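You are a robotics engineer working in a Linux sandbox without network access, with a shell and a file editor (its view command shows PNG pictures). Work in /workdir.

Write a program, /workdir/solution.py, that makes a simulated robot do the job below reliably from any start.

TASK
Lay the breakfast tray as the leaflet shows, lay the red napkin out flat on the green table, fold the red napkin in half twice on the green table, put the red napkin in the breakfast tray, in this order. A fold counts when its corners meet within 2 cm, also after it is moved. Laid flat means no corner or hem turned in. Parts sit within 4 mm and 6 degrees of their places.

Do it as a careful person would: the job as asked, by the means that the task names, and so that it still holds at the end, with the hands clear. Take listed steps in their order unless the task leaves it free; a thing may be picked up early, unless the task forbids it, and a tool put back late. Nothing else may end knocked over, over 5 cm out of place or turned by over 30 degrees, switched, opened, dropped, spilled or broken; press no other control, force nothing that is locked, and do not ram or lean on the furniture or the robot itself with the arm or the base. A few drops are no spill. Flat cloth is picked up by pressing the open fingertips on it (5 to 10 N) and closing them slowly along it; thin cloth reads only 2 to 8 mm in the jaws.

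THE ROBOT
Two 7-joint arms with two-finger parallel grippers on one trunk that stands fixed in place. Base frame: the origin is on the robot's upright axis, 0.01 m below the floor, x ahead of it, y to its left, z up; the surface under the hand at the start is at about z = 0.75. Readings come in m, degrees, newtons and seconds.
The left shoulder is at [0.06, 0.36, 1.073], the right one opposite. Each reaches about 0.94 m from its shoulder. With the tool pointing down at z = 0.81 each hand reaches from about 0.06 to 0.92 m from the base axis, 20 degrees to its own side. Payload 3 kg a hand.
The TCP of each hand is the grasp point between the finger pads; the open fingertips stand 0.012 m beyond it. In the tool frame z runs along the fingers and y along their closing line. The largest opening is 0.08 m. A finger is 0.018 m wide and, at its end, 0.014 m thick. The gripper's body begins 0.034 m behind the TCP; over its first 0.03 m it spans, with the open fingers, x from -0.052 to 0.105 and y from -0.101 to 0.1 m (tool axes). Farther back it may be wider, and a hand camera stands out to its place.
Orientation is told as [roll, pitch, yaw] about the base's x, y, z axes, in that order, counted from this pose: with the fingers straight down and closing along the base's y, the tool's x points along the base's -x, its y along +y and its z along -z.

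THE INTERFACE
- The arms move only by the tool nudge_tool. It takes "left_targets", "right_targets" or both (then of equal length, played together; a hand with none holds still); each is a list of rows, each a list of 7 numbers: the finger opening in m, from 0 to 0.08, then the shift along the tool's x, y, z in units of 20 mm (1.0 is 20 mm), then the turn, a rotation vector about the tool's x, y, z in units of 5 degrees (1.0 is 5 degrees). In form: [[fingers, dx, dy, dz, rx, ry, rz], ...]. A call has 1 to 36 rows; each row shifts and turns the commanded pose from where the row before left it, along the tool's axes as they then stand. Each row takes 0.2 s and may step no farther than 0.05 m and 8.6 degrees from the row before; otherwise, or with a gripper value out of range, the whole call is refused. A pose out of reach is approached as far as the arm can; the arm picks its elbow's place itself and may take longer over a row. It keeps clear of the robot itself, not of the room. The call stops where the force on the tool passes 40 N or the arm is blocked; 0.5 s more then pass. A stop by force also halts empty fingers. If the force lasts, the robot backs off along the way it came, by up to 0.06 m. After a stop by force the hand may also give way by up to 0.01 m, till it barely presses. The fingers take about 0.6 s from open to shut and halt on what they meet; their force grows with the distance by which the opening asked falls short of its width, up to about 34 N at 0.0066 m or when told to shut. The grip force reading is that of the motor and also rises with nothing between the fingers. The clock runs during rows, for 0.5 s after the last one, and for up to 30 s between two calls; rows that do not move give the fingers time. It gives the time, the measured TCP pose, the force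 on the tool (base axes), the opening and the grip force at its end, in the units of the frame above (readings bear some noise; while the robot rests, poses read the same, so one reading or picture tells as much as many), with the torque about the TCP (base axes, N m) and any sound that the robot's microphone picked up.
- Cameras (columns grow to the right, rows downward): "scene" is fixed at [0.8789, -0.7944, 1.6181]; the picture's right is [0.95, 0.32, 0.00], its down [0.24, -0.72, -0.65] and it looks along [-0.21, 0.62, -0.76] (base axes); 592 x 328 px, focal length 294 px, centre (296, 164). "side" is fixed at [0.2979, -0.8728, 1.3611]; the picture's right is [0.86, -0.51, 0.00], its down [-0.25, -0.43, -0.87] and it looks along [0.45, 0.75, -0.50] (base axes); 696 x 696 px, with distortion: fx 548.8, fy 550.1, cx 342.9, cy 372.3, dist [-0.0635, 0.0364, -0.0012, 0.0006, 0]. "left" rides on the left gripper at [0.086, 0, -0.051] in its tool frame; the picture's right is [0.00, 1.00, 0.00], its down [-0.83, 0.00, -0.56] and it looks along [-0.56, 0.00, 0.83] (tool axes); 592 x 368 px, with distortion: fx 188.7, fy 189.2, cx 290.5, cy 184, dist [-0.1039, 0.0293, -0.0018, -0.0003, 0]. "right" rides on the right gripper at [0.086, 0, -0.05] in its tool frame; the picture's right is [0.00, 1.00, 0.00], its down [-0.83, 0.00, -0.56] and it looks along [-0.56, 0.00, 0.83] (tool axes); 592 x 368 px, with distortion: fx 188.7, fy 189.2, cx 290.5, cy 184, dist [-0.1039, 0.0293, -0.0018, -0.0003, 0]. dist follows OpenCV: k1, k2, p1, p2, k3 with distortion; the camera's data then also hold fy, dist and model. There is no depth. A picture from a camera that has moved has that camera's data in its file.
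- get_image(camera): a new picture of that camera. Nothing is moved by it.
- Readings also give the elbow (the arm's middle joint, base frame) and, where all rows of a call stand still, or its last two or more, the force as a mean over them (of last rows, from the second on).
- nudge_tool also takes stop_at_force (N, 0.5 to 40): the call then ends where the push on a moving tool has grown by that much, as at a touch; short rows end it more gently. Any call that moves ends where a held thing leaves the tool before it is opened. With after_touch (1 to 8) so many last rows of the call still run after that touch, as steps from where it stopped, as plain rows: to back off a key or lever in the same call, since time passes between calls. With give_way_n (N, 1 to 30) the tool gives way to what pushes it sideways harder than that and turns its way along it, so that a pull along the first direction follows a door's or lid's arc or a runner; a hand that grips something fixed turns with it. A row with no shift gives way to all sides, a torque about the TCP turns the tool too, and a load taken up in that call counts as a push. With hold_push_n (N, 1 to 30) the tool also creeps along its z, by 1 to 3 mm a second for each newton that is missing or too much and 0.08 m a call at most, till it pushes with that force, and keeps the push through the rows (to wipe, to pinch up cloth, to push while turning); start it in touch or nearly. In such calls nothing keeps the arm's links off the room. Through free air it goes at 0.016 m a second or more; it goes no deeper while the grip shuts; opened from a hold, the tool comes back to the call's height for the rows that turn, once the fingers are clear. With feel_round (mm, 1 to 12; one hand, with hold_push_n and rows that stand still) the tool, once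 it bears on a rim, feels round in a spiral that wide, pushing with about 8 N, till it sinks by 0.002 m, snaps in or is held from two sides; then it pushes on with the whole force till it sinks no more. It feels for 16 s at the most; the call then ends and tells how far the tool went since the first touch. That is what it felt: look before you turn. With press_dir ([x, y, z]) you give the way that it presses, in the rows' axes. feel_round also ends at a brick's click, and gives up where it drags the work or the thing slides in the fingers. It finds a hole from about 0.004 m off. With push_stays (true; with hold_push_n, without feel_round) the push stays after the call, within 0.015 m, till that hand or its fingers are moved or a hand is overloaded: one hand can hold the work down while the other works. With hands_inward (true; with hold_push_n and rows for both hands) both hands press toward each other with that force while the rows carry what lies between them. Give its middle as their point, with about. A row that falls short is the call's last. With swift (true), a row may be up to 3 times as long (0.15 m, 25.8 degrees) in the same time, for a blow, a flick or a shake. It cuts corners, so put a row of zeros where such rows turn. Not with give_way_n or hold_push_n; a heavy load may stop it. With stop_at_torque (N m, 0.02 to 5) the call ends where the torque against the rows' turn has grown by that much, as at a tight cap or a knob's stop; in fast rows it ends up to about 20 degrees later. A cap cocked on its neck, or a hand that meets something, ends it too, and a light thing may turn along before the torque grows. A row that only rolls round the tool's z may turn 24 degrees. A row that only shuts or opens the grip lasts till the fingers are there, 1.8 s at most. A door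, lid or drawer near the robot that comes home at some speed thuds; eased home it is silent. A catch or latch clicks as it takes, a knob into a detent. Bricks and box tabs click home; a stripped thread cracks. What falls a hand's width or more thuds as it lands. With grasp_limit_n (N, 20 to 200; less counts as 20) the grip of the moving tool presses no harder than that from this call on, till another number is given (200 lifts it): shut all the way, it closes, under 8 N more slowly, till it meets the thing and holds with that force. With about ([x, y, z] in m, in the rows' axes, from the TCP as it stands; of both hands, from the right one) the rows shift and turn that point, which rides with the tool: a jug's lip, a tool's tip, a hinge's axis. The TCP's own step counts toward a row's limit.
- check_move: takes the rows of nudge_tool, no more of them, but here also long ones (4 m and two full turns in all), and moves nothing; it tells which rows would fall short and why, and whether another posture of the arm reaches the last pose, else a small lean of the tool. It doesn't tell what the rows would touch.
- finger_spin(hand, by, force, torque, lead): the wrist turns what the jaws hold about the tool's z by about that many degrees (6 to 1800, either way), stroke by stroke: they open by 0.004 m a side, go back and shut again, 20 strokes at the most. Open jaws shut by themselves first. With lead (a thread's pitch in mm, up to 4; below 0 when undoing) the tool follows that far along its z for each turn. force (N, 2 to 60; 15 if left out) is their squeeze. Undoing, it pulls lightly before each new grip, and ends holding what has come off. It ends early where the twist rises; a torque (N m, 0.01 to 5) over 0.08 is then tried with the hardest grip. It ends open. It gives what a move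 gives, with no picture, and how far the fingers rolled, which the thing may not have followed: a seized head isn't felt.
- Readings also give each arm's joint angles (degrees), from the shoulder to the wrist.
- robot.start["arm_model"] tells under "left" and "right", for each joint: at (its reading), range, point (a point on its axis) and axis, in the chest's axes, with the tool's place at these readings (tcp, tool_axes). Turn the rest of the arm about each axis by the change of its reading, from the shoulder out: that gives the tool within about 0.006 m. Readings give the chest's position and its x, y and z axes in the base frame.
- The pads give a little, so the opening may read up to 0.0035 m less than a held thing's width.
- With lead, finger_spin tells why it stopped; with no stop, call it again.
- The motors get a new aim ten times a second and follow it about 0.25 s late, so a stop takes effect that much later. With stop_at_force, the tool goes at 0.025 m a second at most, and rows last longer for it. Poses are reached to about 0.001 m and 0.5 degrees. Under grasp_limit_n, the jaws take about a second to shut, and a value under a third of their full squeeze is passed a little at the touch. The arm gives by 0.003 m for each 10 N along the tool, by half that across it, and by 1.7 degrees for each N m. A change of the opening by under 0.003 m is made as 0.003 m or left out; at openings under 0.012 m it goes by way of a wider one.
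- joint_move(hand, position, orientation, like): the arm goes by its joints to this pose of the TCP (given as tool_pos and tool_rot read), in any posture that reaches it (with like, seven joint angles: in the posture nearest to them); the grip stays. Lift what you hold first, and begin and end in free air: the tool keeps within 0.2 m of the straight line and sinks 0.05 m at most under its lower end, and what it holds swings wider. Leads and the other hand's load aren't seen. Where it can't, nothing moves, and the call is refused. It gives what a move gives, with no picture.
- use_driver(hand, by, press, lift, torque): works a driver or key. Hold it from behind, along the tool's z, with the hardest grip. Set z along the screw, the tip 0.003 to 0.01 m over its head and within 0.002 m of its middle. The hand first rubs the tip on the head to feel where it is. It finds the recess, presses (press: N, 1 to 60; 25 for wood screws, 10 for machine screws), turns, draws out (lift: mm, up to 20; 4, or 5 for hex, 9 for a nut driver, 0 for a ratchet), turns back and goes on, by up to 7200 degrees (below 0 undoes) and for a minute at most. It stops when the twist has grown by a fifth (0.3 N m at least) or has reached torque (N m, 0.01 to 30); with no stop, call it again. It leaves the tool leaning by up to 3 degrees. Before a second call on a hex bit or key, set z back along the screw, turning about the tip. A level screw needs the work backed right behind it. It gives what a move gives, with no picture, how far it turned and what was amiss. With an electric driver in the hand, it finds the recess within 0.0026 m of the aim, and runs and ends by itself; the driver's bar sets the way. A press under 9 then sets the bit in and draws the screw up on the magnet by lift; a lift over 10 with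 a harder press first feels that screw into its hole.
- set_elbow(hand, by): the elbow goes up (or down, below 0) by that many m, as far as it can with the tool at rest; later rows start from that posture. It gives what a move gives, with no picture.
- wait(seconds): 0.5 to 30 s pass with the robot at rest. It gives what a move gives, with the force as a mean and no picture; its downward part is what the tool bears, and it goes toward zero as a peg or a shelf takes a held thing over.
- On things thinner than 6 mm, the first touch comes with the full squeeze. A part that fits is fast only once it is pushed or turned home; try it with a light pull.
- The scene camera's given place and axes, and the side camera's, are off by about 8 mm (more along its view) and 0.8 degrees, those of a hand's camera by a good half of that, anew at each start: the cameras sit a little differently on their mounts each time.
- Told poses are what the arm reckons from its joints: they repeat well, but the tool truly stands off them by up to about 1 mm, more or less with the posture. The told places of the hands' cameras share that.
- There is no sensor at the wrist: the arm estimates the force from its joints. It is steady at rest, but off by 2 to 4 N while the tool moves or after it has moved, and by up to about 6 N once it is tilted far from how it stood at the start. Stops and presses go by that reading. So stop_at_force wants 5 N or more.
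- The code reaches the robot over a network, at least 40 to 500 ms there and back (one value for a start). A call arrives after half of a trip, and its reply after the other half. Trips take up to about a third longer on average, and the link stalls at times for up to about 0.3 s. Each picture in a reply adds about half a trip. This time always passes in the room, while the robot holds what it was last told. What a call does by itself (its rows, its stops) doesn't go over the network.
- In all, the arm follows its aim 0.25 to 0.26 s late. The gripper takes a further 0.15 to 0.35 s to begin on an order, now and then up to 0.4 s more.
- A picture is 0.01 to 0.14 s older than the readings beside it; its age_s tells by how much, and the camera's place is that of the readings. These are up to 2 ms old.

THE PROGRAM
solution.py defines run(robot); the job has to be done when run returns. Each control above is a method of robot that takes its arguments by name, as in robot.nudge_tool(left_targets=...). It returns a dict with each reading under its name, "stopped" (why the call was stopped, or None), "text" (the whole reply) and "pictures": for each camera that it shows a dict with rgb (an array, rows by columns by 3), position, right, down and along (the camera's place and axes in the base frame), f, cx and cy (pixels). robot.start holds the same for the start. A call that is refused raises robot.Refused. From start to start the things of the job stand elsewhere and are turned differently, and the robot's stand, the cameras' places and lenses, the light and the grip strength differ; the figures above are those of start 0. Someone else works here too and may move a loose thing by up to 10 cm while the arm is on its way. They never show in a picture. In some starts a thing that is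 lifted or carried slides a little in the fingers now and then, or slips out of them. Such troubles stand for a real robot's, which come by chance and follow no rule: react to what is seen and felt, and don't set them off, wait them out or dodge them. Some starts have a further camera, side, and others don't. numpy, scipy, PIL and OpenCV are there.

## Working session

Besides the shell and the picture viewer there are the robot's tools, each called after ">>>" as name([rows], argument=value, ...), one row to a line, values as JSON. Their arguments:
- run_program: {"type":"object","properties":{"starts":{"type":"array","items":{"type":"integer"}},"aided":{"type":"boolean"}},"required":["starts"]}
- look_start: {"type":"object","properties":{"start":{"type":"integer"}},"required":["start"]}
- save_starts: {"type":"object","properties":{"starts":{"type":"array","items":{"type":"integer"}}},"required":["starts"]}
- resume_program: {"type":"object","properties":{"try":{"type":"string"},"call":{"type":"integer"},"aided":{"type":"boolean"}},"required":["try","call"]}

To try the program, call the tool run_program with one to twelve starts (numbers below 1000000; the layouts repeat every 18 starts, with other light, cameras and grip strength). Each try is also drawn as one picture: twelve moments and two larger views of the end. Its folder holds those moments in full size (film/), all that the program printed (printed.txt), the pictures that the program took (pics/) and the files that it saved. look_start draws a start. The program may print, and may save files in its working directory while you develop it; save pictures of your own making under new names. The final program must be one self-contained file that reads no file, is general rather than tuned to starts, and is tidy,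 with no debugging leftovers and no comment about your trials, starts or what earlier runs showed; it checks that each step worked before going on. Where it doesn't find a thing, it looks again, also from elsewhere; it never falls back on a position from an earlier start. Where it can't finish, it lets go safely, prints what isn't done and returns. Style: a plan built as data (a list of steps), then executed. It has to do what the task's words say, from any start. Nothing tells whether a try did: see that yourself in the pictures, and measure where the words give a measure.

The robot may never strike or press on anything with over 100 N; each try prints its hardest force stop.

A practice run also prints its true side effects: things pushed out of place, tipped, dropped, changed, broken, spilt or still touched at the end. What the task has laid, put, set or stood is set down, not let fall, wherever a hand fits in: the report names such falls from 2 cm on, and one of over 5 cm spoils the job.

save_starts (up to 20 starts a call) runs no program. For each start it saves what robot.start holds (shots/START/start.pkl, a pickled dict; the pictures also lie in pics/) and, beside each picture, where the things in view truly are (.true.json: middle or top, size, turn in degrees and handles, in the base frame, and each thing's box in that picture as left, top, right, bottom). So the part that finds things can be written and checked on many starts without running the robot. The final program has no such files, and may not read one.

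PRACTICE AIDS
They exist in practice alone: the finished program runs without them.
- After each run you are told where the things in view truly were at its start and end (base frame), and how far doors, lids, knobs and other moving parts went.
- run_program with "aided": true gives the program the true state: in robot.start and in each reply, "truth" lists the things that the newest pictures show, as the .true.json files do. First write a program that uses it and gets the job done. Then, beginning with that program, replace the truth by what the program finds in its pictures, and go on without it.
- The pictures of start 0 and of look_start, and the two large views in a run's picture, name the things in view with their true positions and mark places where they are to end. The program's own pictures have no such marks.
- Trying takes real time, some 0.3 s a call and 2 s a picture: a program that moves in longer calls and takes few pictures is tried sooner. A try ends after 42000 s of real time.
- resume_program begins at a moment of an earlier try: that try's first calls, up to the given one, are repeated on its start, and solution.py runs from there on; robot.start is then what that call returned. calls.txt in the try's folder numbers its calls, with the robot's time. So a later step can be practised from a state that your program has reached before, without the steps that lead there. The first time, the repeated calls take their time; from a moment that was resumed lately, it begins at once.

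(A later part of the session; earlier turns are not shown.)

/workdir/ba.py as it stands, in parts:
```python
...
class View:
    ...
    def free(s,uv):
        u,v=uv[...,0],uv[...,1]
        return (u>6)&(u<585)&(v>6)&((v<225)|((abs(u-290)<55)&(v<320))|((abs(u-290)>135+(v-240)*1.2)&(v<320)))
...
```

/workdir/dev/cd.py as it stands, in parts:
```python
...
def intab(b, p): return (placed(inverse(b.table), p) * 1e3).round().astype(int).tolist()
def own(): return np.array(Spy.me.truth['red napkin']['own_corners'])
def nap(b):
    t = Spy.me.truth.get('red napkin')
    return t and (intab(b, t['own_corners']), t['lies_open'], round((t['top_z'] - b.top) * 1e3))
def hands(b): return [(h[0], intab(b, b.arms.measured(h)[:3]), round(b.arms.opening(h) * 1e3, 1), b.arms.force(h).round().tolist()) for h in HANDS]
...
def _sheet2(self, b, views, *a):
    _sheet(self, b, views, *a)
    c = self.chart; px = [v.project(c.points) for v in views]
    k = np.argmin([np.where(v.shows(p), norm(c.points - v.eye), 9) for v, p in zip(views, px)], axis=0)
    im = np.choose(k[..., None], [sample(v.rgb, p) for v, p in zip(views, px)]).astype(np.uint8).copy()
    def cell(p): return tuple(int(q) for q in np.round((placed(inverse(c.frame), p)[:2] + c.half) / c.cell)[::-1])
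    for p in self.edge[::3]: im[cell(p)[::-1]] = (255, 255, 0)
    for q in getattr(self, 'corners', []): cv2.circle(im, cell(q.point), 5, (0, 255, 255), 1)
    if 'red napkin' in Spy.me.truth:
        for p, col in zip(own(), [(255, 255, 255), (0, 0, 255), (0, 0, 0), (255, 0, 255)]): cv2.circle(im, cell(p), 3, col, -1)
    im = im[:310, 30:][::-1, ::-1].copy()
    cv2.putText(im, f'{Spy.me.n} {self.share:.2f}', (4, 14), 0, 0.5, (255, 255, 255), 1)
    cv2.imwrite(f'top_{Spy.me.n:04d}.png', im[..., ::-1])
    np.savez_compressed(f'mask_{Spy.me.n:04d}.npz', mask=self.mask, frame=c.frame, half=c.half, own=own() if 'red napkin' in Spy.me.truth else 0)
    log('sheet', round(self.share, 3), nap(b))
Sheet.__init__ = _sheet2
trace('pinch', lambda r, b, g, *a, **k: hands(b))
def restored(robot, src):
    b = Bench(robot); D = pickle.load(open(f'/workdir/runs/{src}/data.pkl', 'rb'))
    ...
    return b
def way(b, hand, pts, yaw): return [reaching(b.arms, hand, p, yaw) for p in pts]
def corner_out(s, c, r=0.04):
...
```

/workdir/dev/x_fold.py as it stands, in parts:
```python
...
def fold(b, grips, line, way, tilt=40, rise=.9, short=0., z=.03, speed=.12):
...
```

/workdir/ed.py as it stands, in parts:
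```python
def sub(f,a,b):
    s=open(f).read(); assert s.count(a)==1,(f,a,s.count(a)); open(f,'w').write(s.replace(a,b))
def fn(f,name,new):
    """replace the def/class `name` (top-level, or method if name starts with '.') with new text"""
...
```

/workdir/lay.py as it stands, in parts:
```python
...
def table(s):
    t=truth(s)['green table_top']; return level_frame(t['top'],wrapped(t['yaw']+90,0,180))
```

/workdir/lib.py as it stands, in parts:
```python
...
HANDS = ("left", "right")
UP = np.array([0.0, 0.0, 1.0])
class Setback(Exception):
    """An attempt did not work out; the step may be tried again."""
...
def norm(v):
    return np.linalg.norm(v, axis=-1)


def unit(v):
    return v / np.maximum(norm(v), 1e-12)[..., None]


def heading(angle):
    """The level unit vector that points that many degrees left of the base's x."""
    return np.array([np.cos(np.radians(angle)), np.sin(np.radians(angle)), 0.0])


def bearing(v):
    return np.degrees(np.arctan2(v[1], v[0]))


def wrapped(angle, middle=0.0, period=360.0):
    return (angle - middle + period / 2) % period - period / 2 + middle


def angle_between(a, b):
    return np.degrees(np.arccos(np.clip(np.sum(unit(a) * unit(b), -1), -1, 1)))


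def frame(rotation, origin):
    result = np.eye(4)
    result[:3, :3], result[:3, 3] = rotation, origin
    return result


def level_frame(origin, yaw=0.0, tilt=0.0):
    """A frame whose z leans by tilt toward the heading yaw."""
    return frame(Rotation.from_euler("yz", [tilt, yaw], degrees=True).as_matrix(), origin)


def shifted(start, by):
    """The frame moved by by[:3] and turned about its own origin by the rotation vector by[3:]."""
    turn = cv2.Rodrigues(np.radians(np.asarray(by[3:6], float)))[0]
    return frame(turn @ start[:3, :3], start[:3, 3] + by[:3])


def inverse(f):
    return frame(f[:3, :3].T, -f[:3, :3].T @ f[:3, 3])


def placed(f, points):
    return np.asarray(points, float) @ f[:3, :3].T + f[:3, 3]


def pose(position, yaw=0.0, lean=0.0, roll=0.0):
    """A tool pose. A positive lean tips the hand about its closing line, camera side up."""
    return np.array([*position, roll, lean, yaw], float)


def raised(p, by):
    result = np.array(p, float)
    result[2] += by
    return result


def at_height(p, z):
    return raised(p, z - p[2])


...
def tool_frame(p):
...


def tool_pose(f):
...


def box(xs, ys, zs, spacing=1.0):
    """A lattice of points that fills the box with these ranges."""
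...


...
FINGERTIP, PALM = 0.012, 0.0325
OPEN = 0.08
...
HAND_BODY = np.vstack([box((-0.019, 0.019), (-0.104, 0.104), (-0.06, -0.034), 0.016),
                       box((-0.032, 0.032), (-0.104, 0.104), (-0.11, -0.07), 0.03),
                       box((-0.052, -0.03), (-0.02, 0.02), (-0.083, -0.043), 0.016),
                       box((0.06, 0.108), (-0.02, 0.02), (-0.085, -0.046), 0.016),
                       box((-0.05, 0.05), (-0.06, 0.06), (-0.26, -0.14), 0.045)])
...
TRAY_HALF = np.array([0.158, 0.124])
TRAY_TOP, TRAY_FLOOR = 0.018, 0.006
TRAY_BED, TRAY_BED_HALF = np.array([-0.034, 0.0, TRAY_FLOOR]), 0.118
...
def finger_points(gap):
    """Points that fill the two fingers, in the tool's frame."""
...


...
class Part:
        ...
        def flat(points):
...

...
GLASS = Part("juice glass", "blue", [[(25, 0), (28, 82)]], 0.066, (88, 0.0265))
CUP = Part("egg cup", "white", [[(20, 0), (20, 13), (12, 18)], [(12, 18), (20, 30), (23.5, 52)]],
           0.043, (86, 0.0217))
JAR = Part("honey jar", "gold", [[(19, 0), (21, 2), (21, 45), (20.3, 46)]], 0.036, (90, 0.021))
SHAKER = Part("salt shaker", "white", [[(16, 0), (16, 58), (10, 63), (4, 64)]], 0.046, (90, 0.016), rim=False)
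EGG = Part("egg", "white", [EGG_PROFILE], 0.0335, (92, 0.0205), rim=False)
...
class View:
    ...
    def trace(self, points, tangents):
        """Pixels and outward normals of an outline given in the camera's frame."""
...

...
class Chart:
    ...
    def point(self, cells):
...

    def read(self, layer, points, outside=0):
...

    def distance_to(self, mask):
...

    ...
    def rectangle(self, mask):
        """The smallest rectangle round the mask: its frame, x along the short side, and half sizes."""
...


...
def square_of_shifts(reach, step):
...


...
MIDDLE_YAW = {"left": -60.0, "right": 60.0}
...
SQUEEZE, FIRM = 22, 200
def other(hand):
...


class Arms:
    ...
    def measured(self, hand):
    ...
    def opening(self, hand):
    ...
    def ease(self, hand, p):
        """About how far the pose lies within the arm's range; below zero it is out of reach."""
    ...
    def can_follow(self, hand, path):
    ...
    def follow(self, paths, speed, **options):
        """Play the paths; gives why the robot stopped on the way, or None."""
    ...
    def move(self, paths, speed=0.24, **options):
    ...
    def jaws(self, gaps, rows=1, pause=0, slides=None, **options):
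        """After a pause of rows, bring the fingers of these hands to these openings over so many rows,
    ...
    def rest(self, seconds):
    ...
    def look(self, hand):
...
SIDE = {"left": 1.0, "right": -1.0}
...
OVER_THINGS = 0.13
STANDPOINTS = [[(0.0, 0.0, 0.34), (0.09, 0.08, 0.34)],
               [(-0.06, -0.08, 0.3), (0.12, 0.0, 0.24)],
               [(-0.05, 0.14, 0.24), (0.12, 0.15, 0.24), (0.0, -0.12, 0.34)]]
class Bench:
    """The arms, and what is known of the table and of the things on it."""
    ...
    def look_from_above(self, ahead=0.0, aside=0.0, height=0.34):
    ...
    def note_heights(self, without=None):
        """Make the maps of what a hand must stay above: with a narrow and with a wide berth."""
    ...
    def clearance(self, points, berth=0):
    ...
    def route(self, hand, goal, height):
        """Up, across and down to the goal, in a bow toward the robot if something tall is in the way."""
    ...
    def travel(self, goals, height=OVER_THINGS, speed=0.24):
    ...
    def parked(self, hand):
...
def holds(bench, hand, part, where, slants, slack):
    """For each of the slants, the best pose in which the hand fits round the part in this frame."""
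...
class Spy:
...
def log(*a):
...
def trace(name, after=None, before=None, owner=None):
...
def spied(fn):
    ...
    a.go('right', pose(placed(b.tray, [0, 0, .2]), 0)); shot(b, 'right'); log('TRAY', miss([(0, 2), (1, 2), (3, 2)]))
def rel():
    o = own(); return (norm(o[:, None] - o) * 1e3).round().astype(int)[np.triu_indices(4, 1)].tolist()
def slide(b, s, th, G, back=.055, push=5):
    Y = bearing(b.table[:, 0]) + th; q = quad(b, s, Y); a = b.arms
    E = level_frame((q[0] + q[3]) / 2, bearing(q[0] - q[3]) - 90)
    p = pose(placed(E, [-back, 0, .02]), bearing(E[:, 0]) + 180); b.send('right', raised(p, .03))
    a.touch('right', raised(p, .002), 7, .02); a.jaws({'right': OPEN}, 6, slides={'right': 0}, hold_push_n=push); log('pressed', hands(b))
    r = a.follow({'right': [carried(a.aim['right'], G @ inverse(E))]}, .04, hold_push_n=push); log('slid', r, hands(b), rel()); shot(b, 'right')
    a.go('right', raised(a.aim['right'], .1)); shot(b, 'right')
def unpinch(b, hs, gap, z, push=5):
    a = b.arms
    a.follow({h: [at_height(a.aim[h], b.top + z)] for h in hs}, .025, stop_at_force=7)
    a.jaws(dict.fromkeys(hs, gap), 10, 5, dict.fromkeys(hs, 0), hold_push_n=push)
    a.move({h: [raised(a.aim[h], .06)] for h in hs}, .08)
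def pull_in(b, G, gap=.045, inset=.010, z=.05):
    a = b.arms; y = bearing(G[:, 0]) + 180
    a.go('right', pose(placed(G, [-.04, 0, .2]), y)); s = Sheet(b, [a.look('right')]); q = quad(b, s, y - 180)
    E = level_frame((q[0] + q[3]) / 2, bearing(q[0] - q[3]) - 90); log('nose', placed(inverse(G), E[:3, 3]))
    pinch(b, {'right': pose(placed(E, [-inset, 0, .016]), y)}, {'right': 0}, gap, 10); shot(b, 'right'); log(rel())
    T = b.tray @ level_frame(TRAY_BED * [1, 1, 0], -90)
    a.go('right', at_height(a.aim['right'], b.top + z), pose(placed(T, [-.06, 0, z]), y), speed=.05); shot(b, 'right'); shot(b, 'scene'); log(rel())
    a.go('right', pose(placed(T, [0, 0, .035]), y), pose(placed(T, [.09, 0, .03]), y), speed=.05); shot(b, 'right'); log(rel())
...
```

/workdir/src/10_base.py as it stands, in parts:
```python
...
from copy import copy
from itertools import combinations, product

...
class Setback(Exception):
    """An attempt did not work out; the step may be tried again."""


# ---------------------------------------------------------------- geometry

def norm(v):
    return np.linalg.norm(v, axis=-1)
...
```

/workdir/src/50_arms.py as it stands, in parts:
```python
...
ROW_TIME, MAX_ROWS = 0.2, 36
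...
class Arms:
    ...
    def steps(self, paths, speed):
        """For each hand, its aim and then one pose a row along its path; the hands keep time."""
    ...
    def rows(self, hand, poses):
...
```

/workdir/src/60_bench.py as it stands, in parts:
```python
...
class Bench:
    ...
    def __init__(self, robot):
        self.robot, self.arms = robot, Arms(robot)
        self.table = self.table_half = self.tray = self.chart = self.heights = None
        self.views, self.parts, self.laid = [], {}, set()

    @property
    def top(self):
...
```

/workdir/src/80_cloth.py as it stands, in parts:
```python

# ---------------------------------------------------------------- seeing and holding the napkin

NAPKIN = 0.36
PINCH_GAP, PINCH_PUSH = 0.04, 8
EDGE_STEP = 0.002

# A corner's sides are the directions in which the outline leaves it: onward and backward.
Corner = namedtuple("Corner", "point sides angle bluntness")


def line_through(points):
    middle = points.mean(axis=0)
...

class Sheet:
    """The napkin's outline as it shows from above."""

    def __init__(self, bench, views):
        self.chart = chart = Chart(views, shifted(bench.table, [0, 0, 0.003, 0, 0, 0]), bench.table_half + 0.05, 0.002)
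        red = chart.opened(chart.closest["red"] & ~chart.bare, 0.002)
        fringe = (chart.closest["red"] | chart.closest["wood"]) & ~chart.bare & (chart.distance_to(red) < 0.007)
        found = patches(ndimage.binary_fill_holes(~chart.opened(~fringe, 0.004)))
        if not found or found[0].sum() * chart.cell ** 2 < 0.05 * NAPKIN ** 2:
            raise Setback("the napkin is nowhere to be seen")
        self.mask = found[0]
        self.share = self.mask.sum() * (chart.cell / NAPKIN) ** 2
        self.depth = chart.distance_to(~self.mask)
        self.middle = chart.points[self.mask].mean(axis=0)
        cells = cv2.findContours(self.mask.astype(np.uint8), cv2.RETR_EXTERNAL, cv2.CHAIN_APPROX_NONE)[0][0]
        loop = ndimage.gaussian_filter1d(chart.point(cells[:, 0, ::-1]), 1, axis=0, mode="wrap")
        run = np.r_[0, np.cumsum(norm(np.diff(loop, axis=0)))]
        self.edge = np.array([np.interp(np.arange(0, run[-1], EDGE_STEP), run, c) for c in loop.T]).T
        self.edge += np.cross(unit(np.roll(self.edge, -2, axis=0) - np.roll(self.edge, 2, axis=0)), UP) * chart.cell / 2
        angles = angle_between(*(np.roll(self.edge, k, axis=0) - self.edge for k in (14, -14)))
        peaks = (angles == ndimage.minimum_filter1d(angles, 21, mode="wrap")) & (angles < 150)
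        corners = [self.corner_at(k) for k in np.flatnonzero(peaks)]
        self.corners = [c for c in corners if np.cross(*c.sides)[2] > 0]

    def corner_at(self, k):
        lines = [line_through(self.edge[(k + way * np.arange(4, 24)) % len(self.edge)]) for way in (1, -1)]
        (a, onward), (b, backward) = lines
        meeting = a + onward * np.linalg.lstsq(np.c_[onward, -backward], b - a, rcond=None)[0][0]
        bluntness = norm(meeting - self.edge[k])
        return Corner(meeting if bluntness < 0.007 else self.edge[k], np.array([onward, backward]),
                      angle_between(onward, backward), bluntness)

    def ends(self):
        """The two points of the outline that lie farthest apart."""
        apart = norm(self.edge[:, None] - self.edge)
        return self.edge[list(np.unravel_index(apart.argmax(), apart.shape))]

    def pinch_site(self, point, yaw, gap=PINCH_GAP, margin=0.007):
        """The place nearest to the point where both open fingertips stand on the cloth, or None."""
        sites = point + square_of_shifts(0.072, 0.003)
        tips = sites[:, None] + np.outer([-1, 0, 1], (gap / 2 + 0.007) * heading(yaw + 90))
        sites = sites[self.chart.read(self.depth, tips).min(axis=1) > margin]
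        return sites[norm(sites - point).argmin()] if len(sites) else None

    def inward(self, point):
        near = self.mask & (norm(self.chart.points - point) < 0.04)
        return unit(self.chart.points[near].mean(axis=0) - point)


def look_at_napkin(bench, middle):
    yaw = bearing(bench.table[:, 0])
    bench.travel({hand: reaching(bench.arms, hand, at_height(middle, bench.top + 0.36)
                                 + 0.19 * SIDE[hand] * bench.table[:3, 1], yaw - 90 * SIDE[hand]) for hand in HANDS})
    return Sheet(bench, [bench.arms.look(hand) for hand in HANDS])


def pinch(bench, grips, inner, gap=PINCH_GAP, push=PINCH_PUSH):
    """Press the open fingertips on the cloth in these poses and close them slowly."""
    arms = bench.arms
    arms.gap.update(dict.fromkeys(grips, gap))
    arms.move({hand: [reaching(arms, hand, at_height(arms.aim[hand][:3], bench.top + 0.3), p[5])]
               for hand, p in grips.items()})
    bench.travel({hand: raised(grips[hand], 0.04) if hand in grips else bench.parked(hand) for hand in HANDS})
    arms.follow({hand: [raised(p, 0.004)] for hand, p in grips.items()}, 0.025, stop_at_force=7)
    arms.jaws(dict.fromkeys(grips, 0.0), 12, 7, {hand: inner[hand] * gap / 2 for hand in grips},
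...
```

```bash
cd /workdir && cp -r src src_old1 && python3 - <<'E'
s=open('src/80_cloth.py').read()
head=s[:s.index('    def ends(self):')]
head=head.replace('''# ---------------------------------------------------------------- seeing and holding the napkin

NAPKIN = 0.36
PINCH_GAP, PINCH_PUSH = 0.04, 8
''','''# ---------------------------------------------------------------- seeing the napkin

NAPKIN = 0.36
''').lstrip('\n')
head=head.replace('''Corner = namedtuple("Corner", "point sides angle bluntness")
''','''Corner = namedtuple("Corner", "point sides angle bluntness")
# A quadrangle's corners are front left, back left, back right and front right; each side follows its corner.
Quadrangle = namedtuple("Quadrangle", "corners sides stray")
''')
head=head.replace('''

class Sheet:''','''

def crossing(first, second):
    """Where two lines meet, each a point and a direction."""
    (a, along_a), (b, along_b) = first, second
    return a + along_a * np.linalg.lstsq(np.c_[along_a, -along_b], b - a, rcond=None)[0][0]


class Sheet:''')
head=head.replace('''        fringe = (chart.closest["red"] | chart.closest["wood"]) & ~chart.bare & (chart.distance_to(red) < 0.007)
''','''        blurred = chart.closest["wood"] & (bench.chart.read(bench.on_tray, chart.points) == 0)
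        fringe = (chart.closest["red"] | blurred) & ~chart.bare & (chart.distance_to(red) < 0.007)
''')
head=head[:head.index('    def corner_at')]
head+='''    def corner_at(self, k):
        lines = [line_through(self.edge[(k + way * np.arange(4, 24)) % len(self.edge)]) for way in (1, -1)]
        meeting, sides = crossing(*lines), np.array([direction for _, direction in lines])
        bluntness = norm(meeting - self.edge[k])
        return Corner(meeting if bluntness < 0.007 else self.edge[k], sides, angle_between(*sides), bluntness)

    def quadrangle(self, facing):
        """The four-sided figure closest to the outline, with its front about toward this heading."""
        rough, _ = self.chart.rectangle(self.mask)
        rough = level_frame(rough[:3, 3], wrapped(bearing(rough[:, 0]), facing, 90))
        tips = (placed(inverse(rough), self.edge) @ np.array([heading(a) for a in (45, 135, 225, 315)]).T).argmax(axis=0)
        starts, ends, strays = [], [], []
        for first, last in zip(tips, np.roll(tips, -1)):
            side = np.roll(self.edge, -first, axis=0)[8:max((last - first) % len(self.edge) - 8, 12)]
            middle, along = line_through(side)
            out = np.cross(along, UP)
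            offsets = (side - middle) @ out
            starts.append((middle + out * np.median(offsets[:20]), along))
            ends.append((middle + out * np.median(offsets[-20:]), along))
            strays.append(abs(offsets).max())
        corners = np.array([crossing(starts[k], ends[k - 1]) for k in range(4)])
        return Quadrangle(corners, norm(np.roll(corners, -1, axis=0) - corners),
                          max(*strays, *cdist(corners, self.edge).min(axis=1)))

    def pinch_site(self, point, yaw, gap):
        """The place nearest to the point where both open fingertips stand on the cloth, or None."""
        sites = point + square_of_shifts(0.072, 0.003)
        tips = sites[:, None] + np.outer([-1, 0, 1], (gap / 2 + 0.007) * heading(yaw + 90))
        sites = sites[self.chart.read(self.depth, tips).min(axis=1) > 0.011]
        return sites[norm(sites - point).argmin()] if len(sites) else None


def is_rectangle(quadrangle, length, width, tolerance):
    return abs(quadrangle.sides - 0.005 - np.array([length, width] * 2)).max() < 1.5 * tolerance > 1.5 * quadrangle.stray


def look_at_napkin(bench):
    """Look down on the free part of the table from both sides; if that shows no napkin, on all of it."""
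    arms = bench.arms
    arms.gap.update(dict.fromkeys(HANDS, OPEN))
    yaw = bearing(bench.table[:, 0])
    middle = placed(bench.tray, [0.01, TRAY_HALF[1] + 0.29, 0.36])
    bench.travel({hand: reaching(arms, hand, middle + 0.19 * SIDE[hand] * heading(yaw + 90), yaw - 90 * SIDE[hand])
                  for hand in HANDS})
    try:
        return Sheet(bench, [arms.look(hand) for hand in HANDS])
    except Setback:
        return Sheet(bench, [view for standpoint in STANDPOINTS[0] for view in bench.look_from_above(*standpoint)])


'''
open('src/80_cloth.py','w').write(head)

open('src/85_lift.py','w').write('''# ---------------------------------------------------------------- holding the napkin

ARM_RANGE = (0.305, 0.78)
PINCH_PUSH, RESTING_PUSH = 9, 5
JUST_ABOVE = 0.028

# A pinch's pose is that of the open fingers on the cloth. As they shut, the one on the tool's
# +y or -y side may keep its place: then still is 1 or -1, else 0.
Pinch = namedtuple("Pinch", "pose gap still")
# How cloth is laid down: how long and wide it lies, and how far the hands go while it sinks.
Drape = namedtuple("Drape", "length width run")


def tipped(p, toward, angle):
    """The pose with its fingers swung by this angle from straight down toward a level direction."""
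    return tool_pose(shifted(tool_frame(p), np.r_[0, 0, 0, angle * unit(np.cross(toward, UP))]))


def reaching(arms, hand, point, yaw):
    """The pose at this point with the fingers down, or tipped outward as far as the arm's length asks."""
    outward = point - arms.shoulder[hand]
    poses = [tipped(pose(point, yaw), outward, tilt) for tilt in range(0, 61 if norm(outward[:2]) > 0.5 else 1, 3)]
    return max(poses, key=lambda p: min(arms.ease(hand, p), 0.01))


def carried(p, motion):
    """The tool pose after a level motion, given as a frame."""
    return np.r_[placed(motion, p[:3]), p[3:5], p[5] + bearing(motion[:, 0])]


def find_lane(bench, spans, drape, facings):
    """The place for hands, that far left of their middle, to end in with the most room for them and the cloth."""
    chart = bench.chart
    bench.note_heights()
    things, tall_things = (chart.distance_to(bench.heights[0] > height) for height in (0.003, 0.03))
    ends = chart.points[::3, ::3].reshape(-1, 3)
    options = []
    for facing in facings:
        ahead = heading(facing)
        left = heading(wrapped(facing + 90, 90, 180))

        def swept(length, width):
            return ends[:, None] + box((-length, 0), (-width / 2, width / 2), (0, 0), 0.03)[::2] @ [ahead, left, UP]

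        lying = swept(drape.length, drape.width) + 0.015 * ahead
        margins = [(bench.table_half - abs(placed(inverse(bench.table), lying)[..., :2])).min(axis=(1, 2)),
                   chart.read(things, lying, 1).min(axis=1),
                   chart.read(tall_things, swept(drape.run, drape.width), 1).min(axis=1)]
        for hand, span in spans.items():
            margins.append(chart.read(tall_things, ends + span * left, 1) - 0.11)
            for back, leeway in ((0, 0), (drape.length - 0.03, 0), (drape.run, 0.08)):
                stretch = norm((ends + span * left - back * ahead - bench.arms.shoulder[hand])[:, :2])
                margins += [stretch - ARM_RANGE[0], ARM_RANGE[1] + leeway - stretch]
        tightness = np.exp(-np.array(margins) / 0.015).sum(axis=0)
        options.append((tightness.min(), np.r_[ends[tightness.argmin(), :2], JUST_ABOVE, facing]))
    return min(options, key=lambda option: option[0])[1]


def behind(place, back, height):
    return np.r_[place[:2] - back * heading(place[3])[:2], height, place[3]]


class Lift:
    """Pinches that are led as one. A place tells where their middle is: [x, y, height, heading]."""

    def __init__(self, bench, pinches, facing):
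        self.bench, self.arms, self.pinches = bench, bench.arms, pinches
        self.take_offsets({hand: p + np.r_[still * gap / 2 * heading(p[5] + 90), 0, 0, 0]
                           for hand, (p, gap, still) in pinches.items()}, facing)

    def take_offsets(self, poses, facing):
        middle = np.mean([p[:3] for p in poses.values()], axis=0)
        self.place = np.r_[middle - UP * self.bench.top, facing]
        self.offsets = {hand: carried(p, inverse(level_frame(middle, facing))) for hand, p in poses.items()}

    def spans(self):
        return {hand: SIDE[hand] * abs(p[1]) for hand, p in self.offsets.items()}

    def poses(self, place):
        motion = level_frame(place[:3] + UP * self.bench.top, place[3])
        poses = {hand: carried(p, motion) for hand, p in self.offsets.items()}
        return {hand: reaching(self.arms, hand, p[:3], p[5]) for hand, p in poses.items()}

    def paths(self, *places):
        stops = [self.place, *places]
        passed = [self.poses(place) for a, b in zip(stops, stops[1:])
                  for place in np.linspace(a, b, int(max(norm((b - a)[:3]) / 0.1, abs(b - a)[3] / 12)) + 2)[1:]]
        return {hand: [poses[hand] for poses in passed] for hand in self.offsets}

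    def lead(self, *places, speed=0.12, **options):
        self.arms.move(self.paths(*places), speed, **options)
        self.place = places[-1]

    def is_possible(self, *places):
        """Whether the arms can get to the pinches and on through these places."""
        paths = self.paths(*places)
        return self.arms.can_follow({hand: [raised(p, 0.1), p] + paths[hand] for hand, (p, _, _) in self.pinches.items()})

    def touch_down(self):
        self.arms.follow({hand: [at_height(self.arms.aim[hand], self.bench.top + FINGERTIP + 0.005)]
                          for hand in self.pinches}, 0.025, stop_at_force=7)

    def approach(self):
        """Set the open fingertips on the cloth."""
        bench, arms = self.bench, self.arms
        arms.gap.update({hand: pinch.gap for hand, pinch in self.pinches.items()})
        arms.move({hand: [reaching(arms, hand, arms.aim[hand][:3], self.pinches[hand].pose[5])
                          if hand in self.pinches else bench.parked(hand)] for hand in HANDS})
        bench.travel({hand: raised(pinch.pose, 0.04) for hand, pinch in self.pinches.items()})
        self.touch_down()

    def take(self):
        """Press the open fingertips on the cloth, close them slowly along it and make sure that they hold it."""
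        arms = self.arms
        self.approach()
        arms.jaws(dict.fromkeys(self.pinches, 0.0), 12, 7,
                  {hand: still * gap / 2 for hand, (_, gap, still) in self.pinches.items()},
                  hold_push_n=PINCH_PUSH, grasp_limit_n=FIRM)
        arms.follow({hand: [raised(arms.aim[hand], 0.02)] for hand in self.pinches}, 0.05)
        self.check()

    def check(self):
        if min(self.arms.opening(hand) for hand in self.pinches) < 0.001:
            raise Setback("the napkin is not between the fingers")

    def shake(self, stroke):
        arms = self.arms
        arms.move({hand: [arms.aim[hand] + np.r_[stroke, 0, 0, 0], arms.aim[hand]] * 2 for hand in self.pinches},
                  0.74, swift=True)

    def stretch(self):
        """Move the hands apart till the cloth between them is taut, then ease it a little."""
        for p in self.offsets.values():
            p[1] = np.sign(p[1]) * 0.24
        self.arms.follow(self.paths(self.place), 0.008, stop_at_force=5)
        apart = norm((self.arms.measured("left") - self.arms.measured("right"))[:3])
        for p in self.offsets.values():
            p[1] = np.sign(p[1]) * (apart - 0.012) / 2
        self.lead(self.place)
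        self.check()

    def lay(self, lane, drape, speed):
        """Let the hanging hem graze the table, then sink while going ahead, so that the cloth trails out flat."""
        self.lead(behind(lane, drape.run, drape.length + 0.025), speed=0.2)
        self.arms.rest(1.0)
        self.lead(behind(lane, drape.length + 0.02, drape.length - 0.01), behind(lane, 0.02, JUST_ABOVE + 0.005), lane,
                  speed=speed)
        self.check()

    def unpinch(self):
        """Open the fingers while they press, which smooths their pleat out."""
        self.touch_down()
        self.arms.jaws({hand: pinch.gap for hand, pinch in self.pinches.items()}, 10, 5,
                       {hand: -still * gap / 2 for hand, (_, gap, still) in self.pinches.items()},
                       hold_push_n=RESTING_PUSH)
        self.withdraw()

    def push_over(self):
        """Open the fingers and lay the ridge that stood between them over to the front."""
        self.arms.jaws(dict.fromkeys(self.pinches, 0.03), 3)
        self.lead(behind(self.place, -0.04, JUST_ABOVE + 0.002), speed=0.06)
        self.withdraw()

    def withdraw(self):
        self.arms.move({hand: [raised(self.arms.aim[hand], 0.06)] for hand in self.pinches}, 0.08)


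''')

open('src/90_napkin.py','w').write('''# ---------------------------------------------------------------- spreading the napkin

CORNER_GAP = 0.04
BY_A_HEM, BY_A_CORNER = Drape(0.36, 0.37, 0.39), Drape(0.48, 0.2, 0.51)


def is_flat(bench, sheet):
    return is_rectangle(sheet.quadrangle(bearing(bench.table[:, 0])), NAPKIN, NAPKIN, 0.009)


def squareness(corner):
    """How much a corner of the outline looks like one of the napkin's own, from 0 to 1."""
    return np.exp(-((corner.angle - 90) / 15) ** 2 - (corner.bluntness / 0.005) ** 2)


def hem_likeness(first, second):
    """How much two corners of the outline look like the ends of one hem, from 0 to 1."""
    ends = [squareness(a) * (1 + 2 * np.exp(-(angle_between(a.sides, b.point - a.point).min() / 18) ** 2))
            for a, b in ((first, second), (second, first))]
    return (sum(ends) + 4 * min(norm(first.point - second.point) / NAPKIN, 1)) / 10


def has_room(bench, hand, p, gap):
    """Whether the hand gets to this pose on the table or in the tray's bed, clear of other things."""
    tool = tool_frame(p)
    tips = placed(tool, finger_points(gap))
    return (bench.arms.ease(hand, p) > 0 and (abs(placed(inverse(bench.table), tips)[:, :2]) < bench.table_half + 0.01).all()
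            and bench.clearance(placed(tool, HAND_BODY), 1) > 0.005 and bench.clearance(tips) > -TRAY_FLOOR - 0.002)


def corner_pinches(bench, sheet, hand, corner, toward, turn):
    """The pinches of a corner after which the hand can turn that much, each with its cost; best is along a side."""
    side = min(corner.sides, key=lambda direction: angle_between(direction, toward))
    options = []
    for askew in range(0, 360, 15):
        yaw = wrapped(bearing(side) + 90 + askew, MIDDLE_YAW[hand])
        site = sheet.pinch_site(corner.point, yaw, CORNER_GAP)
        if site is None or abs(yaw + turn - MIDDLE_YAW[hand]) > 135:
            continue
        p = pose(at_height(site, bench.top + FINGERTIP), yaw)
        if has_room(bench, hand, p, CORNER_GAP):
            cost = norm(site - corner.point) + abs(wrapped(askew, 0, 180)) / 3000 + abs(yaw + turn / 2) / 20000
            options.append((cost, Pinch(p, CORNER_GAP, np.sign((site - corner.point) @ heading(yaw + 90)))))
    return options


def hands_fit(poses):
    """Whether in these poses the two hands keep clear of each other."""
    return cdist(*(placed(tool_frame(p), HAND_BODY) for p in poses.values())).min() > 0.025


def lifts_by_two_corners(bench, sheet, tried):
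    """Lifts by two corners of the outline, the most promising first, each with its lane and those corners."""
    def promise(pair):
        points = [corner.point for corner in pair]
        return (hem_likeness(*pair) + 0.03 * unit(points[0] - points[1]) @ leftward
                - 0.25 * sum(cdist(points, before).min(axis=1).max() < 0.07 for before in tried))

    yaw, leftward = bearing(bench.table[:, 0]), bench.table[:3, 1]
    pairs = [(a, b) for a, b in product(sheet.corners, repeat=2)
             if norm(a.point - b.point) > 0.18 and unit(a.point - b.point) @ leftward > -0.35]
    lanes = {way: find_lane(bench, {hand: 0.125 * SIDE[hand] for hand in HANDS}, BY_A_HEM, [yaw + way]) for way in (0, 180)}
    for left, right in sorted(pairs, key=promise, reverse=True)[:12]:
        ahead = bearing(left.point - right.point) - 90
        turn = wrapped(yaw - ahead)
        lane = lanes[180 if (sheet.middle - left.point) @ heading(ahead) > -0.02 else 0]
        options = product(corner_pinches(bench, sheet, "left", left, right.point - left.point, turn),
                          corner_pinches(bench, sheet, "right", right, left.point - right.point, turn))
        lifts = (Lift(bench, {"left": a, "right": b}, lane[3] - turn)
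                 for (_, a), (_, b) in sorted(options, key=lambda pair: pair[0][0] + pair[1][0]))
        for lift in islice((lift for lift in lifts if hands_fit(lift.offsets)), 2):
            if lift.is_possible(behind(lift.place, 0, 0.3), behind(lane, 0.17, 0.42), behind(lane, 0.39, 0.38), lane):
                yield lift, lane, (left, right)


def hang_by_two_corners(bench, lift, lane, taut):
    """Lift the napkin, shake it out and lay it down again."""
    lift.take()
    lift.lead(behind(lift.place, 0, 0.3), behind(lane, 0.17, 0.42), speed=0.2)
    if not taut:
        lift.shake(-0.08 * UP)
        lift.stretch()
    lift.shake(-0.09 * bench.table[:3, 0])
    drape = BY_A_HEM._replace(width=max(2 * lift.spans()["left"] + 0.1, BY_A_HEM.width))
    lift.lay(find_lane(bench, lift.spans(), drape, [lane[3]]), drape, 0.15)
    lift.unpinch()


def hang_by_one_corner(bench, sheet, tried):
    """Lift the napkin by one point and lay it down at full length: its far tip is then one of its corners."""
    options = [(cost - 0.03 * squareness(corner) + 0.05 * sum(cdist([corner.point], before).min() < 0.04 for before in tried)
                + 0.1 * abs(corner.point[1] - bench.arms.shoulder[hand][1]), hand, pinch, corner)
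               for hand, corner in product(HANDS, sheet.corners)
               for cost, pinch in corner_pinches(bench, sheet, hand, corner, sheet.middle - corner.point, 0)]
    if not options:
        raise Setback("no hand can take the napkin where it lies")
    _, hand, pinch, corner = min(options, key=lambda option: option[0])
    tried.append([corner.point])
    lane = find_lane(bench, {hand: 0}, BY_A_CORNER, bearing(bench.table[:, 0]) + np.arange(0, 360, 30))
    lift = Lift(bench, {hand: pinch}, lane[3] + pinch.pose[5] - MIDDLE_YAW[hand])
    lift.take()
    lift.lead(behind(lift.place, 0, 0.3), behind(lane, 0.25, 0.53), speed=0.2)
    lift.shake(-0.1 * UP)
    lift.lay(lane, BY_A_CORNER, 0.17)
    lift.unpinch()


def spread_napkin(bench):
    """Hang the napkin from two corners and lay it down again till it lies flat where it can be folded."""
    tried = bench.corners_tried
    for _ in range(8):
        sheet = look_at_napkin(bench)
        if is_flat(bench, sheet) and lift_to_fold(bench, sheet, FIRST_FOLD):
            return tried.clear()
        lift, lane, corners = next(lifts_by_two_corners(bench, sheet, tried), (None, None, None))
        if lift:
            tried.append([corner.point for corner in corners])
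            hang_by_two_corners(bench, lift, lane, hem_likeness(*corners) > 0.88)
            tried[:] = [[p[:3] for p in lift.poses(lift.place).values()]]
        else:
            hang_by_one_corner(bench, sheet, tried)
            tried.clear()
    raise Setback("the napkin does not lie flat")


# ---------------------------------------------------------------- folding the napkin

# A fold halves the napkin's length. The first one is laid askew, so that the hands can stand
# one behind the other for the second without the arms meeting.
Fold = namedtuple("Fold", "width gap drape facings")
FIRST_FOLD = Fold(NAPKIN, 0.05, Drape(0.185, 0.37, 0.25), (35, -35, 145, -145))
SECOND_FOLD = Fold(NAPKIN / 2, 0.06, Drape(0.185, 0.26, 0.31), (0, 180))
HEM_INSET, CREASE_INSET = 0.018, 0.011


def lift_to_fold(bench, sheet, fold):
    """The lift by both ends of the line that the fold is to lie on, with its lane; None if it can't be done."""
    yaw = bearing(bench.table[:, 0])
    quadrangle = sheet.quadrangle(yaw if fold is FIRST_FOLD else wrapped(bench.crease + 90, yaw, 180))
    if not is_rectangle(quadrangle, NAPKIN, fold.width, 0.009 if fold is FIRST_FOLD else 0.014):
        return None
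    ends = dict(zip(HANDS, quadrangle.corners.reshape(2, 2, 3).mean(axis=1)))
    pinches = {}
    for hand in HANDS:
        inward = unit(ends[other(hand)] - ends[hand])
        inset = CREASE_INSET if fold is SECOND_FOLD and inward @ heading(bench.crease) < 0 else HEM_INSET
        pinches[hand] = Pinch(pose(at_height(ends[hand] + inset * inward, bench.top + FINGERTIP), bearing(inward)), fold.gap, 0)
    ahead = bearing(ends["left"] - ends["right"]) - 90
    lane = find_lane(bench, Lift(bench, pinches, ahead).spans(), fold.drape, yaw + np.array(fold.facings))
    lift = Lift(bench, pinches, ahead + lane[3] - wrapped(lane[3], yaw, 180))
    possible = (all(has_room(bench, hand, p, gap) for hand, (p, gap, _) in pinches.items())
                and lift.is_possible(behind(lift.place, 0, 0.21), behind(lane, fold.drape.run, 0.21), lane))
    return (lift, lane) if possible else None


def check_halves(bench, lift):
    pass


def fold_napkin(bench, fold):
    """Raise the napkin by its middle line, so that the halves come together, and lay it down doubled."""
    found = lift_to_fold(bench, look_at_napkin(bench), fold)
    if not found:
        raise Undone("the napkin does not lie ready for this fold")
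    lift, lane = found
    lift.take()
    check_halves(bench, lift)
    lift.lead(behind(lift.place, 0, 0.21))
    lift.lay(lane, fold.drape, 0.08)
    lift.push_over()
    bench.crease = lane[3]
    if not is_rectangle(look_at_napkin(bench).quadrangle(bench.crease), NAPKIN / 2, fold.width, 0.014):
        raise Undone("the fold is askew")


# ---------------------------------------------------------------- putting the napkin in the tray

def packet_frame(bench, sheet):
    """The twice folded napkin's frame: under its middle, x toward the last crease. Also its length."""
    quadrangle = sheet.quadrangle(bench.crease)
    if not is_rectangle(quadrangle, NAPKIN / 2, NAPKIN / 2, 0.018):
        raise Undone("the napkin is no longer neatly folded")
    front, back = quadrangle.corners[[0, 3]], quadrangle.corners[[1, 2]]
    bench.crease = bearing(front[0] - front[1]) - 90
    length = norm(front.mean(axis=0) - back.mean(axis=0))
    return level_frame(at_height(front.mean(axis=0) - length / 2 * heading(bench.crease), bench.top), bench.crease), length


def look_at_packet(bench, middle):
    """Look straight down on the folded napkin with the right hand's camera."""
    bench.arms.gap["right"] = OPEN
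    bench.travel({"right": pose(at_height(middle, bench.top + 0.2) - 0.02 * heading(bench.crease), bench.crease + 180)})
    return packet_frame(bench, Sheet(bench, [bench.arms.look("right")]))


def put_napkin_in_tray(bench):
    """Slide the folded napkin up to the tray, then draw it over the rim by its crease, so that no layer hangs free."""
    arms = bench.arms
    bed = bench.tray @ level_frame([TRAY_BED[0] + 0.005, 0, 0], -90)
    packet, length = packet_frame(bench, look_at_napkin(bench))
    waiting = bed @ level_frame([-TRAY_HALF[1] - 0.04 - length / 2, 0, 0])
    press = pose(placed(packet, [0.03, 0, FINGERTIP]), bench.crease + 180)
    slide = Lift(bench, {"right": Pinch(press, OPEN, 0)}, bench.crease)
    slide.approach()
    arms.jaws({"right": OPEN}, 6, slides={"right": 0}, hold_push_n=RESTING_PUSH)
    turned = frame(waiting[:3, :3], 0.7 * packet[:3, 3] + 0.3 * waiting[:3, 3])
    arms.move({"right": [carried(arms.aim["right"], f @ inverse(packet)) for f in (turned, waiting)]}, 0.04,
              hold_push_n=RESTING_PUSH)
    slide.withdraw()
    bench.crease = bearing(bed[:, 0])
    packet, length = look_at_packet(bench, waiting[:3, 3])
    nose = length / 2 - CREASE_INSET
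    lift = Lift(bench, {"right": Pinch(pose(placed(packet, [nose, 0, FINGERTIP]), bench.crease + 180), 0.045, 0)}, bench.crease)
    lift.take()
    end = np.r_[placed(bed, [nose + 0.005, 0, 0])[:2], TRAY_FLOOR + 0.024, bench.crease]
    lift.lead(behind(lift.place, 0, 0.05), behind(end, 0.15, 0.05), behind(end, 0.09, 0.035), end, speed=0.05)
    lift.check()
    lift.unpinch()
    packet, length = look_at_packet(bench, bed[:3, 3])
    if abs(placed(inverse(bed), packet[:3, 3])[:2]).max() + length / 2 > TRAY_BED_HALF + 0.005:
        raise Setback("the napkin does not lie within the tray")


''')

open('src/95_plan.py','w').write('''# ---------------------------------------------------------------- the plan

Step = namedtuple("Step", "name action arguments attempts")

PLAN = [
    Step("find the table and the tray", Bench.get_bearings, (), 3),
    Step("stand the juice glass in the tray", lay_part, (GLASS, 0), 10),
    Step("stand the egg cup in the tray", lay_part, (CUP, 1), 10),
    Step("stand the honey jar in the tray", lay_part, (JAR, 2), 10),
    Step("stand the salt shaker in the tray", lay_part, (SHAKER, 3), 10),
    Step("set the egg in its cup", lay_part, (EGG, CUP), 10),
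    Step("chart the cleared table", Bench.survey, (STANDPOINTS[0],), 3),
    Step("lay the napkin out flat", spread_napkin, (), 30),
    Step("fold the napkin in half", fold_napkin, (FIRST_FOLD,), 20),
    Step("fold the napkin in half again", fold_napkin, (SECOND_FOLD,), 12),
    Step("put the napkin in the tray", put_napkin_in_tray, (), 8),
]


def free_hands(bench):
    """Set down whatever the hands still hold, open them and raise them clear."""
    arms = bench.arms
    if bench.table is None:
        return
    arms.rest(1.0)
    holding = [hand for hand in HANDS if arms.gap[hand] == 0 and arms.opening(hand) > 0.001]
    if holding:
        arms.follow({hand: [at_height(arms.aim[hand], min(arms.aim[hand][2], bench.top + 0.04))] for hand in holding},
                    0.025, stop_at_force=8)
    shut = [hand for hand in HANDS if arms.gap[hand] == 0]
    if shut:
        arms.jaws({hand: min(arms.opening(hand) + 0.025, OPEN) for hand in shut}, 3)
    arms.follow({hand: [at_height(arms.aim[hand], max(arms.aim[hand][2], bench.top + OVER_THINGS))] for hand in HANDS}, 0.1)


def run(robot):
    bench = Bench(robot)
    attempts, current = [0] * len(PLAN), 0
    while current < len(PLAN) and attempts[current] < PLAN[current].attempts:
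        step = PLAN[current]
        attempts[current] += 1
        try:
            step.action(bench, *step.arguments)
            current += 1
        except (Setback, robot.Refused) as trouble:
            print(f"{step.name}: {trouble}")
            free_hands(bench)
            current -= isinstance(trouble, Undone)
    if bench.table is not None:
        bench.arms.follow({hand: bench.route(hand, bench.parked(hand), OVER_THINGS) for hand in HANDS}, 0.24)
    for step in PLAN[current:]:
        print("not done:", step.name)
''')
from ed import sub
E
cat ed.py
```

```text
def sub(f,a,b):
    s=open(f).read(); assert s.count(a)==1,(f,a,s.count(a)); open(f,'w').write(s.replace(a,b))
def fn(f,name,new):
    """replace the def/class `name` (top-level, or method if name starts with '.') with new text"""
    import ast
    s=open(f).read(); L=s.split('\n'); t=ast.parse(s)
    nodes=[n for n in (ast.walk(t) if name[0]=='.' else t.body) if getattr(n,'name',None)==name.lstrip('.') and isinstance(n,(ast.FunctionDef,ast.ClassDef)) and (n.col_offset>0)==(name[0]=='.')]
    assert len(nodes)==1,(name,len(nodes)); n=nodes[0]
    if new.strip(): L[n.lineno-1:n.end_lineno]=new.strip('\n').split('\n')
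    else:
        e=n.end_lineno
        while e<len(L) and not L[e].strip(): e+=1
        L[n.lineno-1:e]=[]
    open(f,'w').write('\n'.join(L))
```

```bash
cd /workdir && python3 - <<'E'
from ed import *
sub('src/10_base.py','from itertools import combinations, product','from itertools import islice, product')
sub('src/10_base.py','''the step may be tried again."""
''','''the step may be tried again."""


class Undone(Setback):
    """What the step before achieved no longer holds."""
''')
fn('src/50_arms.py','.can_follow','''    def can_follow(self, paths):
        targets = {}
        for hand, poses in self.steps(paths, 0.24).items():
            some = np.unique(np.linspace(0, len(poses) - 1, MAX_ROWS).round().astype(int))
            targets[hand + "_targets"] = self.rows(hand, poses[some])
        return "would fall short" not in self.robot.check_move(**targets)["text"]
''')
sub('src/60_bench.py','''        self.views, self.parts, self.laid = [], {}, set()
''','''        self.views, self.parts, self.laid = [], {}, set()
        self.crease, self.corners_tried = 0.0, []
''')
s=open('dev/cd.py').read()
s=s[:s.index("def way(")].replace("trace('pinch', lambda r, b, g, *a, **k: hands(b))\n","")
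s=s.replace("log('sheet', round(self.share, 3), nap(b))","q = self.quadrangle(0); log('sheet', round(self.share, 3), (q.sides * 1e3).round().astype(int), round(q.stray * 1e3), nap(b))")
s+='''def rel():
    if 'red napkin' not in Spy.me.truth: return None
    o = own(); return (norm(o[:, None] - o) * 1e3).round().astype(int)[np.triu_indices(4, 1)].tolist()
def inlift(l):
    if 'red napkin' not in Spy.me.truth: return None
    return (placed(inverse(level_frame([*l.place[:2], l.bench.top], l.place[3])), own()) * 1e3).round().astype(int).tolist()
def shot(b, cam):
    im = np.array(b.robot.get_image(camera=cam)['pictures'][cam]['rgb'], np.uint8)
    im = cv2.resize(im, (500, 500))[120:420, 100:460] if cam == 'side' else im[20:320, 110:470] if cam == 'scene' else cv2.resize(im[:340, 86:494], (360, 300))
    cv2.imwrite(f'shot_{Spy.me.n:04d}.png', im[..., ::-1])
trace('take', lambda r, l: (hands(l.bench), inlift(l)), lambda l: [(intab(l.bench, p.pose[:3])[:2], round(p.pose[5]), p.still) for p in l.pinches.values()], owner=Lift)
trace('stretch', lambda r, l: l.spans(), owner=Lift)
trace('lay', lambda r, l, lane, *a: (intab(l.bench, lane[:3])[:2], round(lane[3]), inlift(l)), owner=Lift)
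trace('push_over', lambda r, l: inlift(l), owner=Lift)
trace('is_possible', lambda r, l, *a: r, owner=Lift)
trace('packet_frame', lambda r, b, s: ('PACKET', rel()))
trace('free_hands')
def print(*a): log('PRINT', *a)
def retrace():
    PLAN[:] = [s._replace(action=globals().get(s.action.__name__, s.action)) for s in PLAN]
'''
open('dev/cd.py','w').write(s)
open('dev/r2.py','w').write('''def check_halves(b, l):
    for z in (.07, .13):
        l.lead(behind(l.place, 0, z), speed=.08); shot(b, 'left'); shot(b, 'right'); log('HALF', z, inlift(l), l.place.tolist())
    l.lead(behind(l.place, 0, .21)); b.arms.rest(1); log('HANG', inlift(l))
retrace()
run = spied(run)
''')
E
./build.sh && cat rv.py tc.py | head -70
```

```text
"""load a run's pictures as Views: R=Run(folder); R.view(n) with n the spy's call number"""
import pickle,glob,os,numpy as np,cv2
from PIL import Image
import lib
from lib import *
from mont import mont
class Run:
    def __init__(s,d):
        s.d=d; s.D=D=pickle.load(open(d+'/data.pkl','rb'))
        files=sorted([f for f in glob.glob(d+'/pics/*.png') if not os.path.basename(f).startswith('000_')],key=lambda f:int(os.path.basename(f).split('_')[0]))
        ks=sorted(D['pics']); files=files[-len(ks):]
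        s.file=dict(zip(ks,files)); s.pics=D['pics']
        s.mount={}
        for h,(t,e) in D['mount'].items(): s.mount[h]=Mount(t); s.mount[h].error=e
        s.table,s.half,s.tray=D['table'],D['half'],D['tray']
    def view(s,n):
        p=dict(s.pics[n]); c=p['cam']; assert c in s.file[n],(c,s.file[n])
        p['rgb']=np.array(Image.open(s.file[n]).convert('RGB'))
        return View(p,s.mount.get(c),float(np.clip(p['read'].get(c+'_finger_gap',.08),0,.08)))
    def truth(s,n): return s.pics[n]['truth']
    def true(s,n,part):
        t=s.truth(n).get(TRUE[part]); return None if t is None else level_frame(t['centre'],t['yaw']-90,t['tilt'])
def draw(v,items,centre=None,half=60,S=5):
    im=v.rgb.astype(np.uint8)
    if centre is None: x0=y0=0; 
    else:
        c=v.project(np.array(centre)); x0=int(np.clip(c[0]-half,0,im.shape[1]-2*half)); y0=int(np.clip(c[1]-half,0,im.shape[0]-2*half)); im=im[y0:y0+2*half,x0:x0+2*half]
    im=cv2.resize(im,None,fx=S,fy=S,interpolation=cv2.INTER_CUBIC)
    for it in items:
        if len(it)==3: shape,where,col=it; P=placed(where,shape(placed(inverse(where),v.eye)).points)
        else: P,col=it
        for p in v.project(np.array(P,float)): cv2.circle(im,(int((p[0]-x0+.5)*S),int((p[1]-y0+.5)*S)),2,col,-1)
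    return im
class FakeArms(Arms):
    def __init__(s):
        s.shoulder={'left':np.array([.06,.36,1.073]),'right':np.array([.06,-.36,1.073])}
def bench_of(R,views):
    b=Bench.__new__(Bench); b.arms=FakeArms(); b.table,b.table_half,b.tray=R.table,R.half,R.tray; b.parts={}; b.map_table(views); return b
def chart_pic(b):
    c=b.chart; im=np.zeros(c.bare.shape+(3,),np.uint8); im[c.bare]=(60,140,60); im[c.closest["foreign"]]+=np.uint8(70); im[c.cloth]=(200,40,40); im[b.on_tray]=(150,100,50); im[b.tall]=(60,60,255)
    return im[::-1,::-1].copy()
import sys
from rv import *
class B: pass
def sheets(d):
    R=Run(d); b=B(); b.table,b.table_half,b.tray=R.table,R.half,R.tray; b.top=R.table[2,3]
    for f in sorted(glob.glob(d+'/mask_*.npz')):
        n=int(f[-8:-4]); yield n,b,Sheet(b,[R.view(n-1),R.view(n)]),np.load(f)['own']
if __name__=='__main__':
  for d in sys.argv[1:]:
    for n,b,s,own in sheets('runs/'+d):
        print(d,n,round(s.share,3),[(round(c.angle),round(c.bluntness*1e3),round(1e3*norm((own-c.point)[:,:2]).min())) for c in s.corners if c.angle<112])
```

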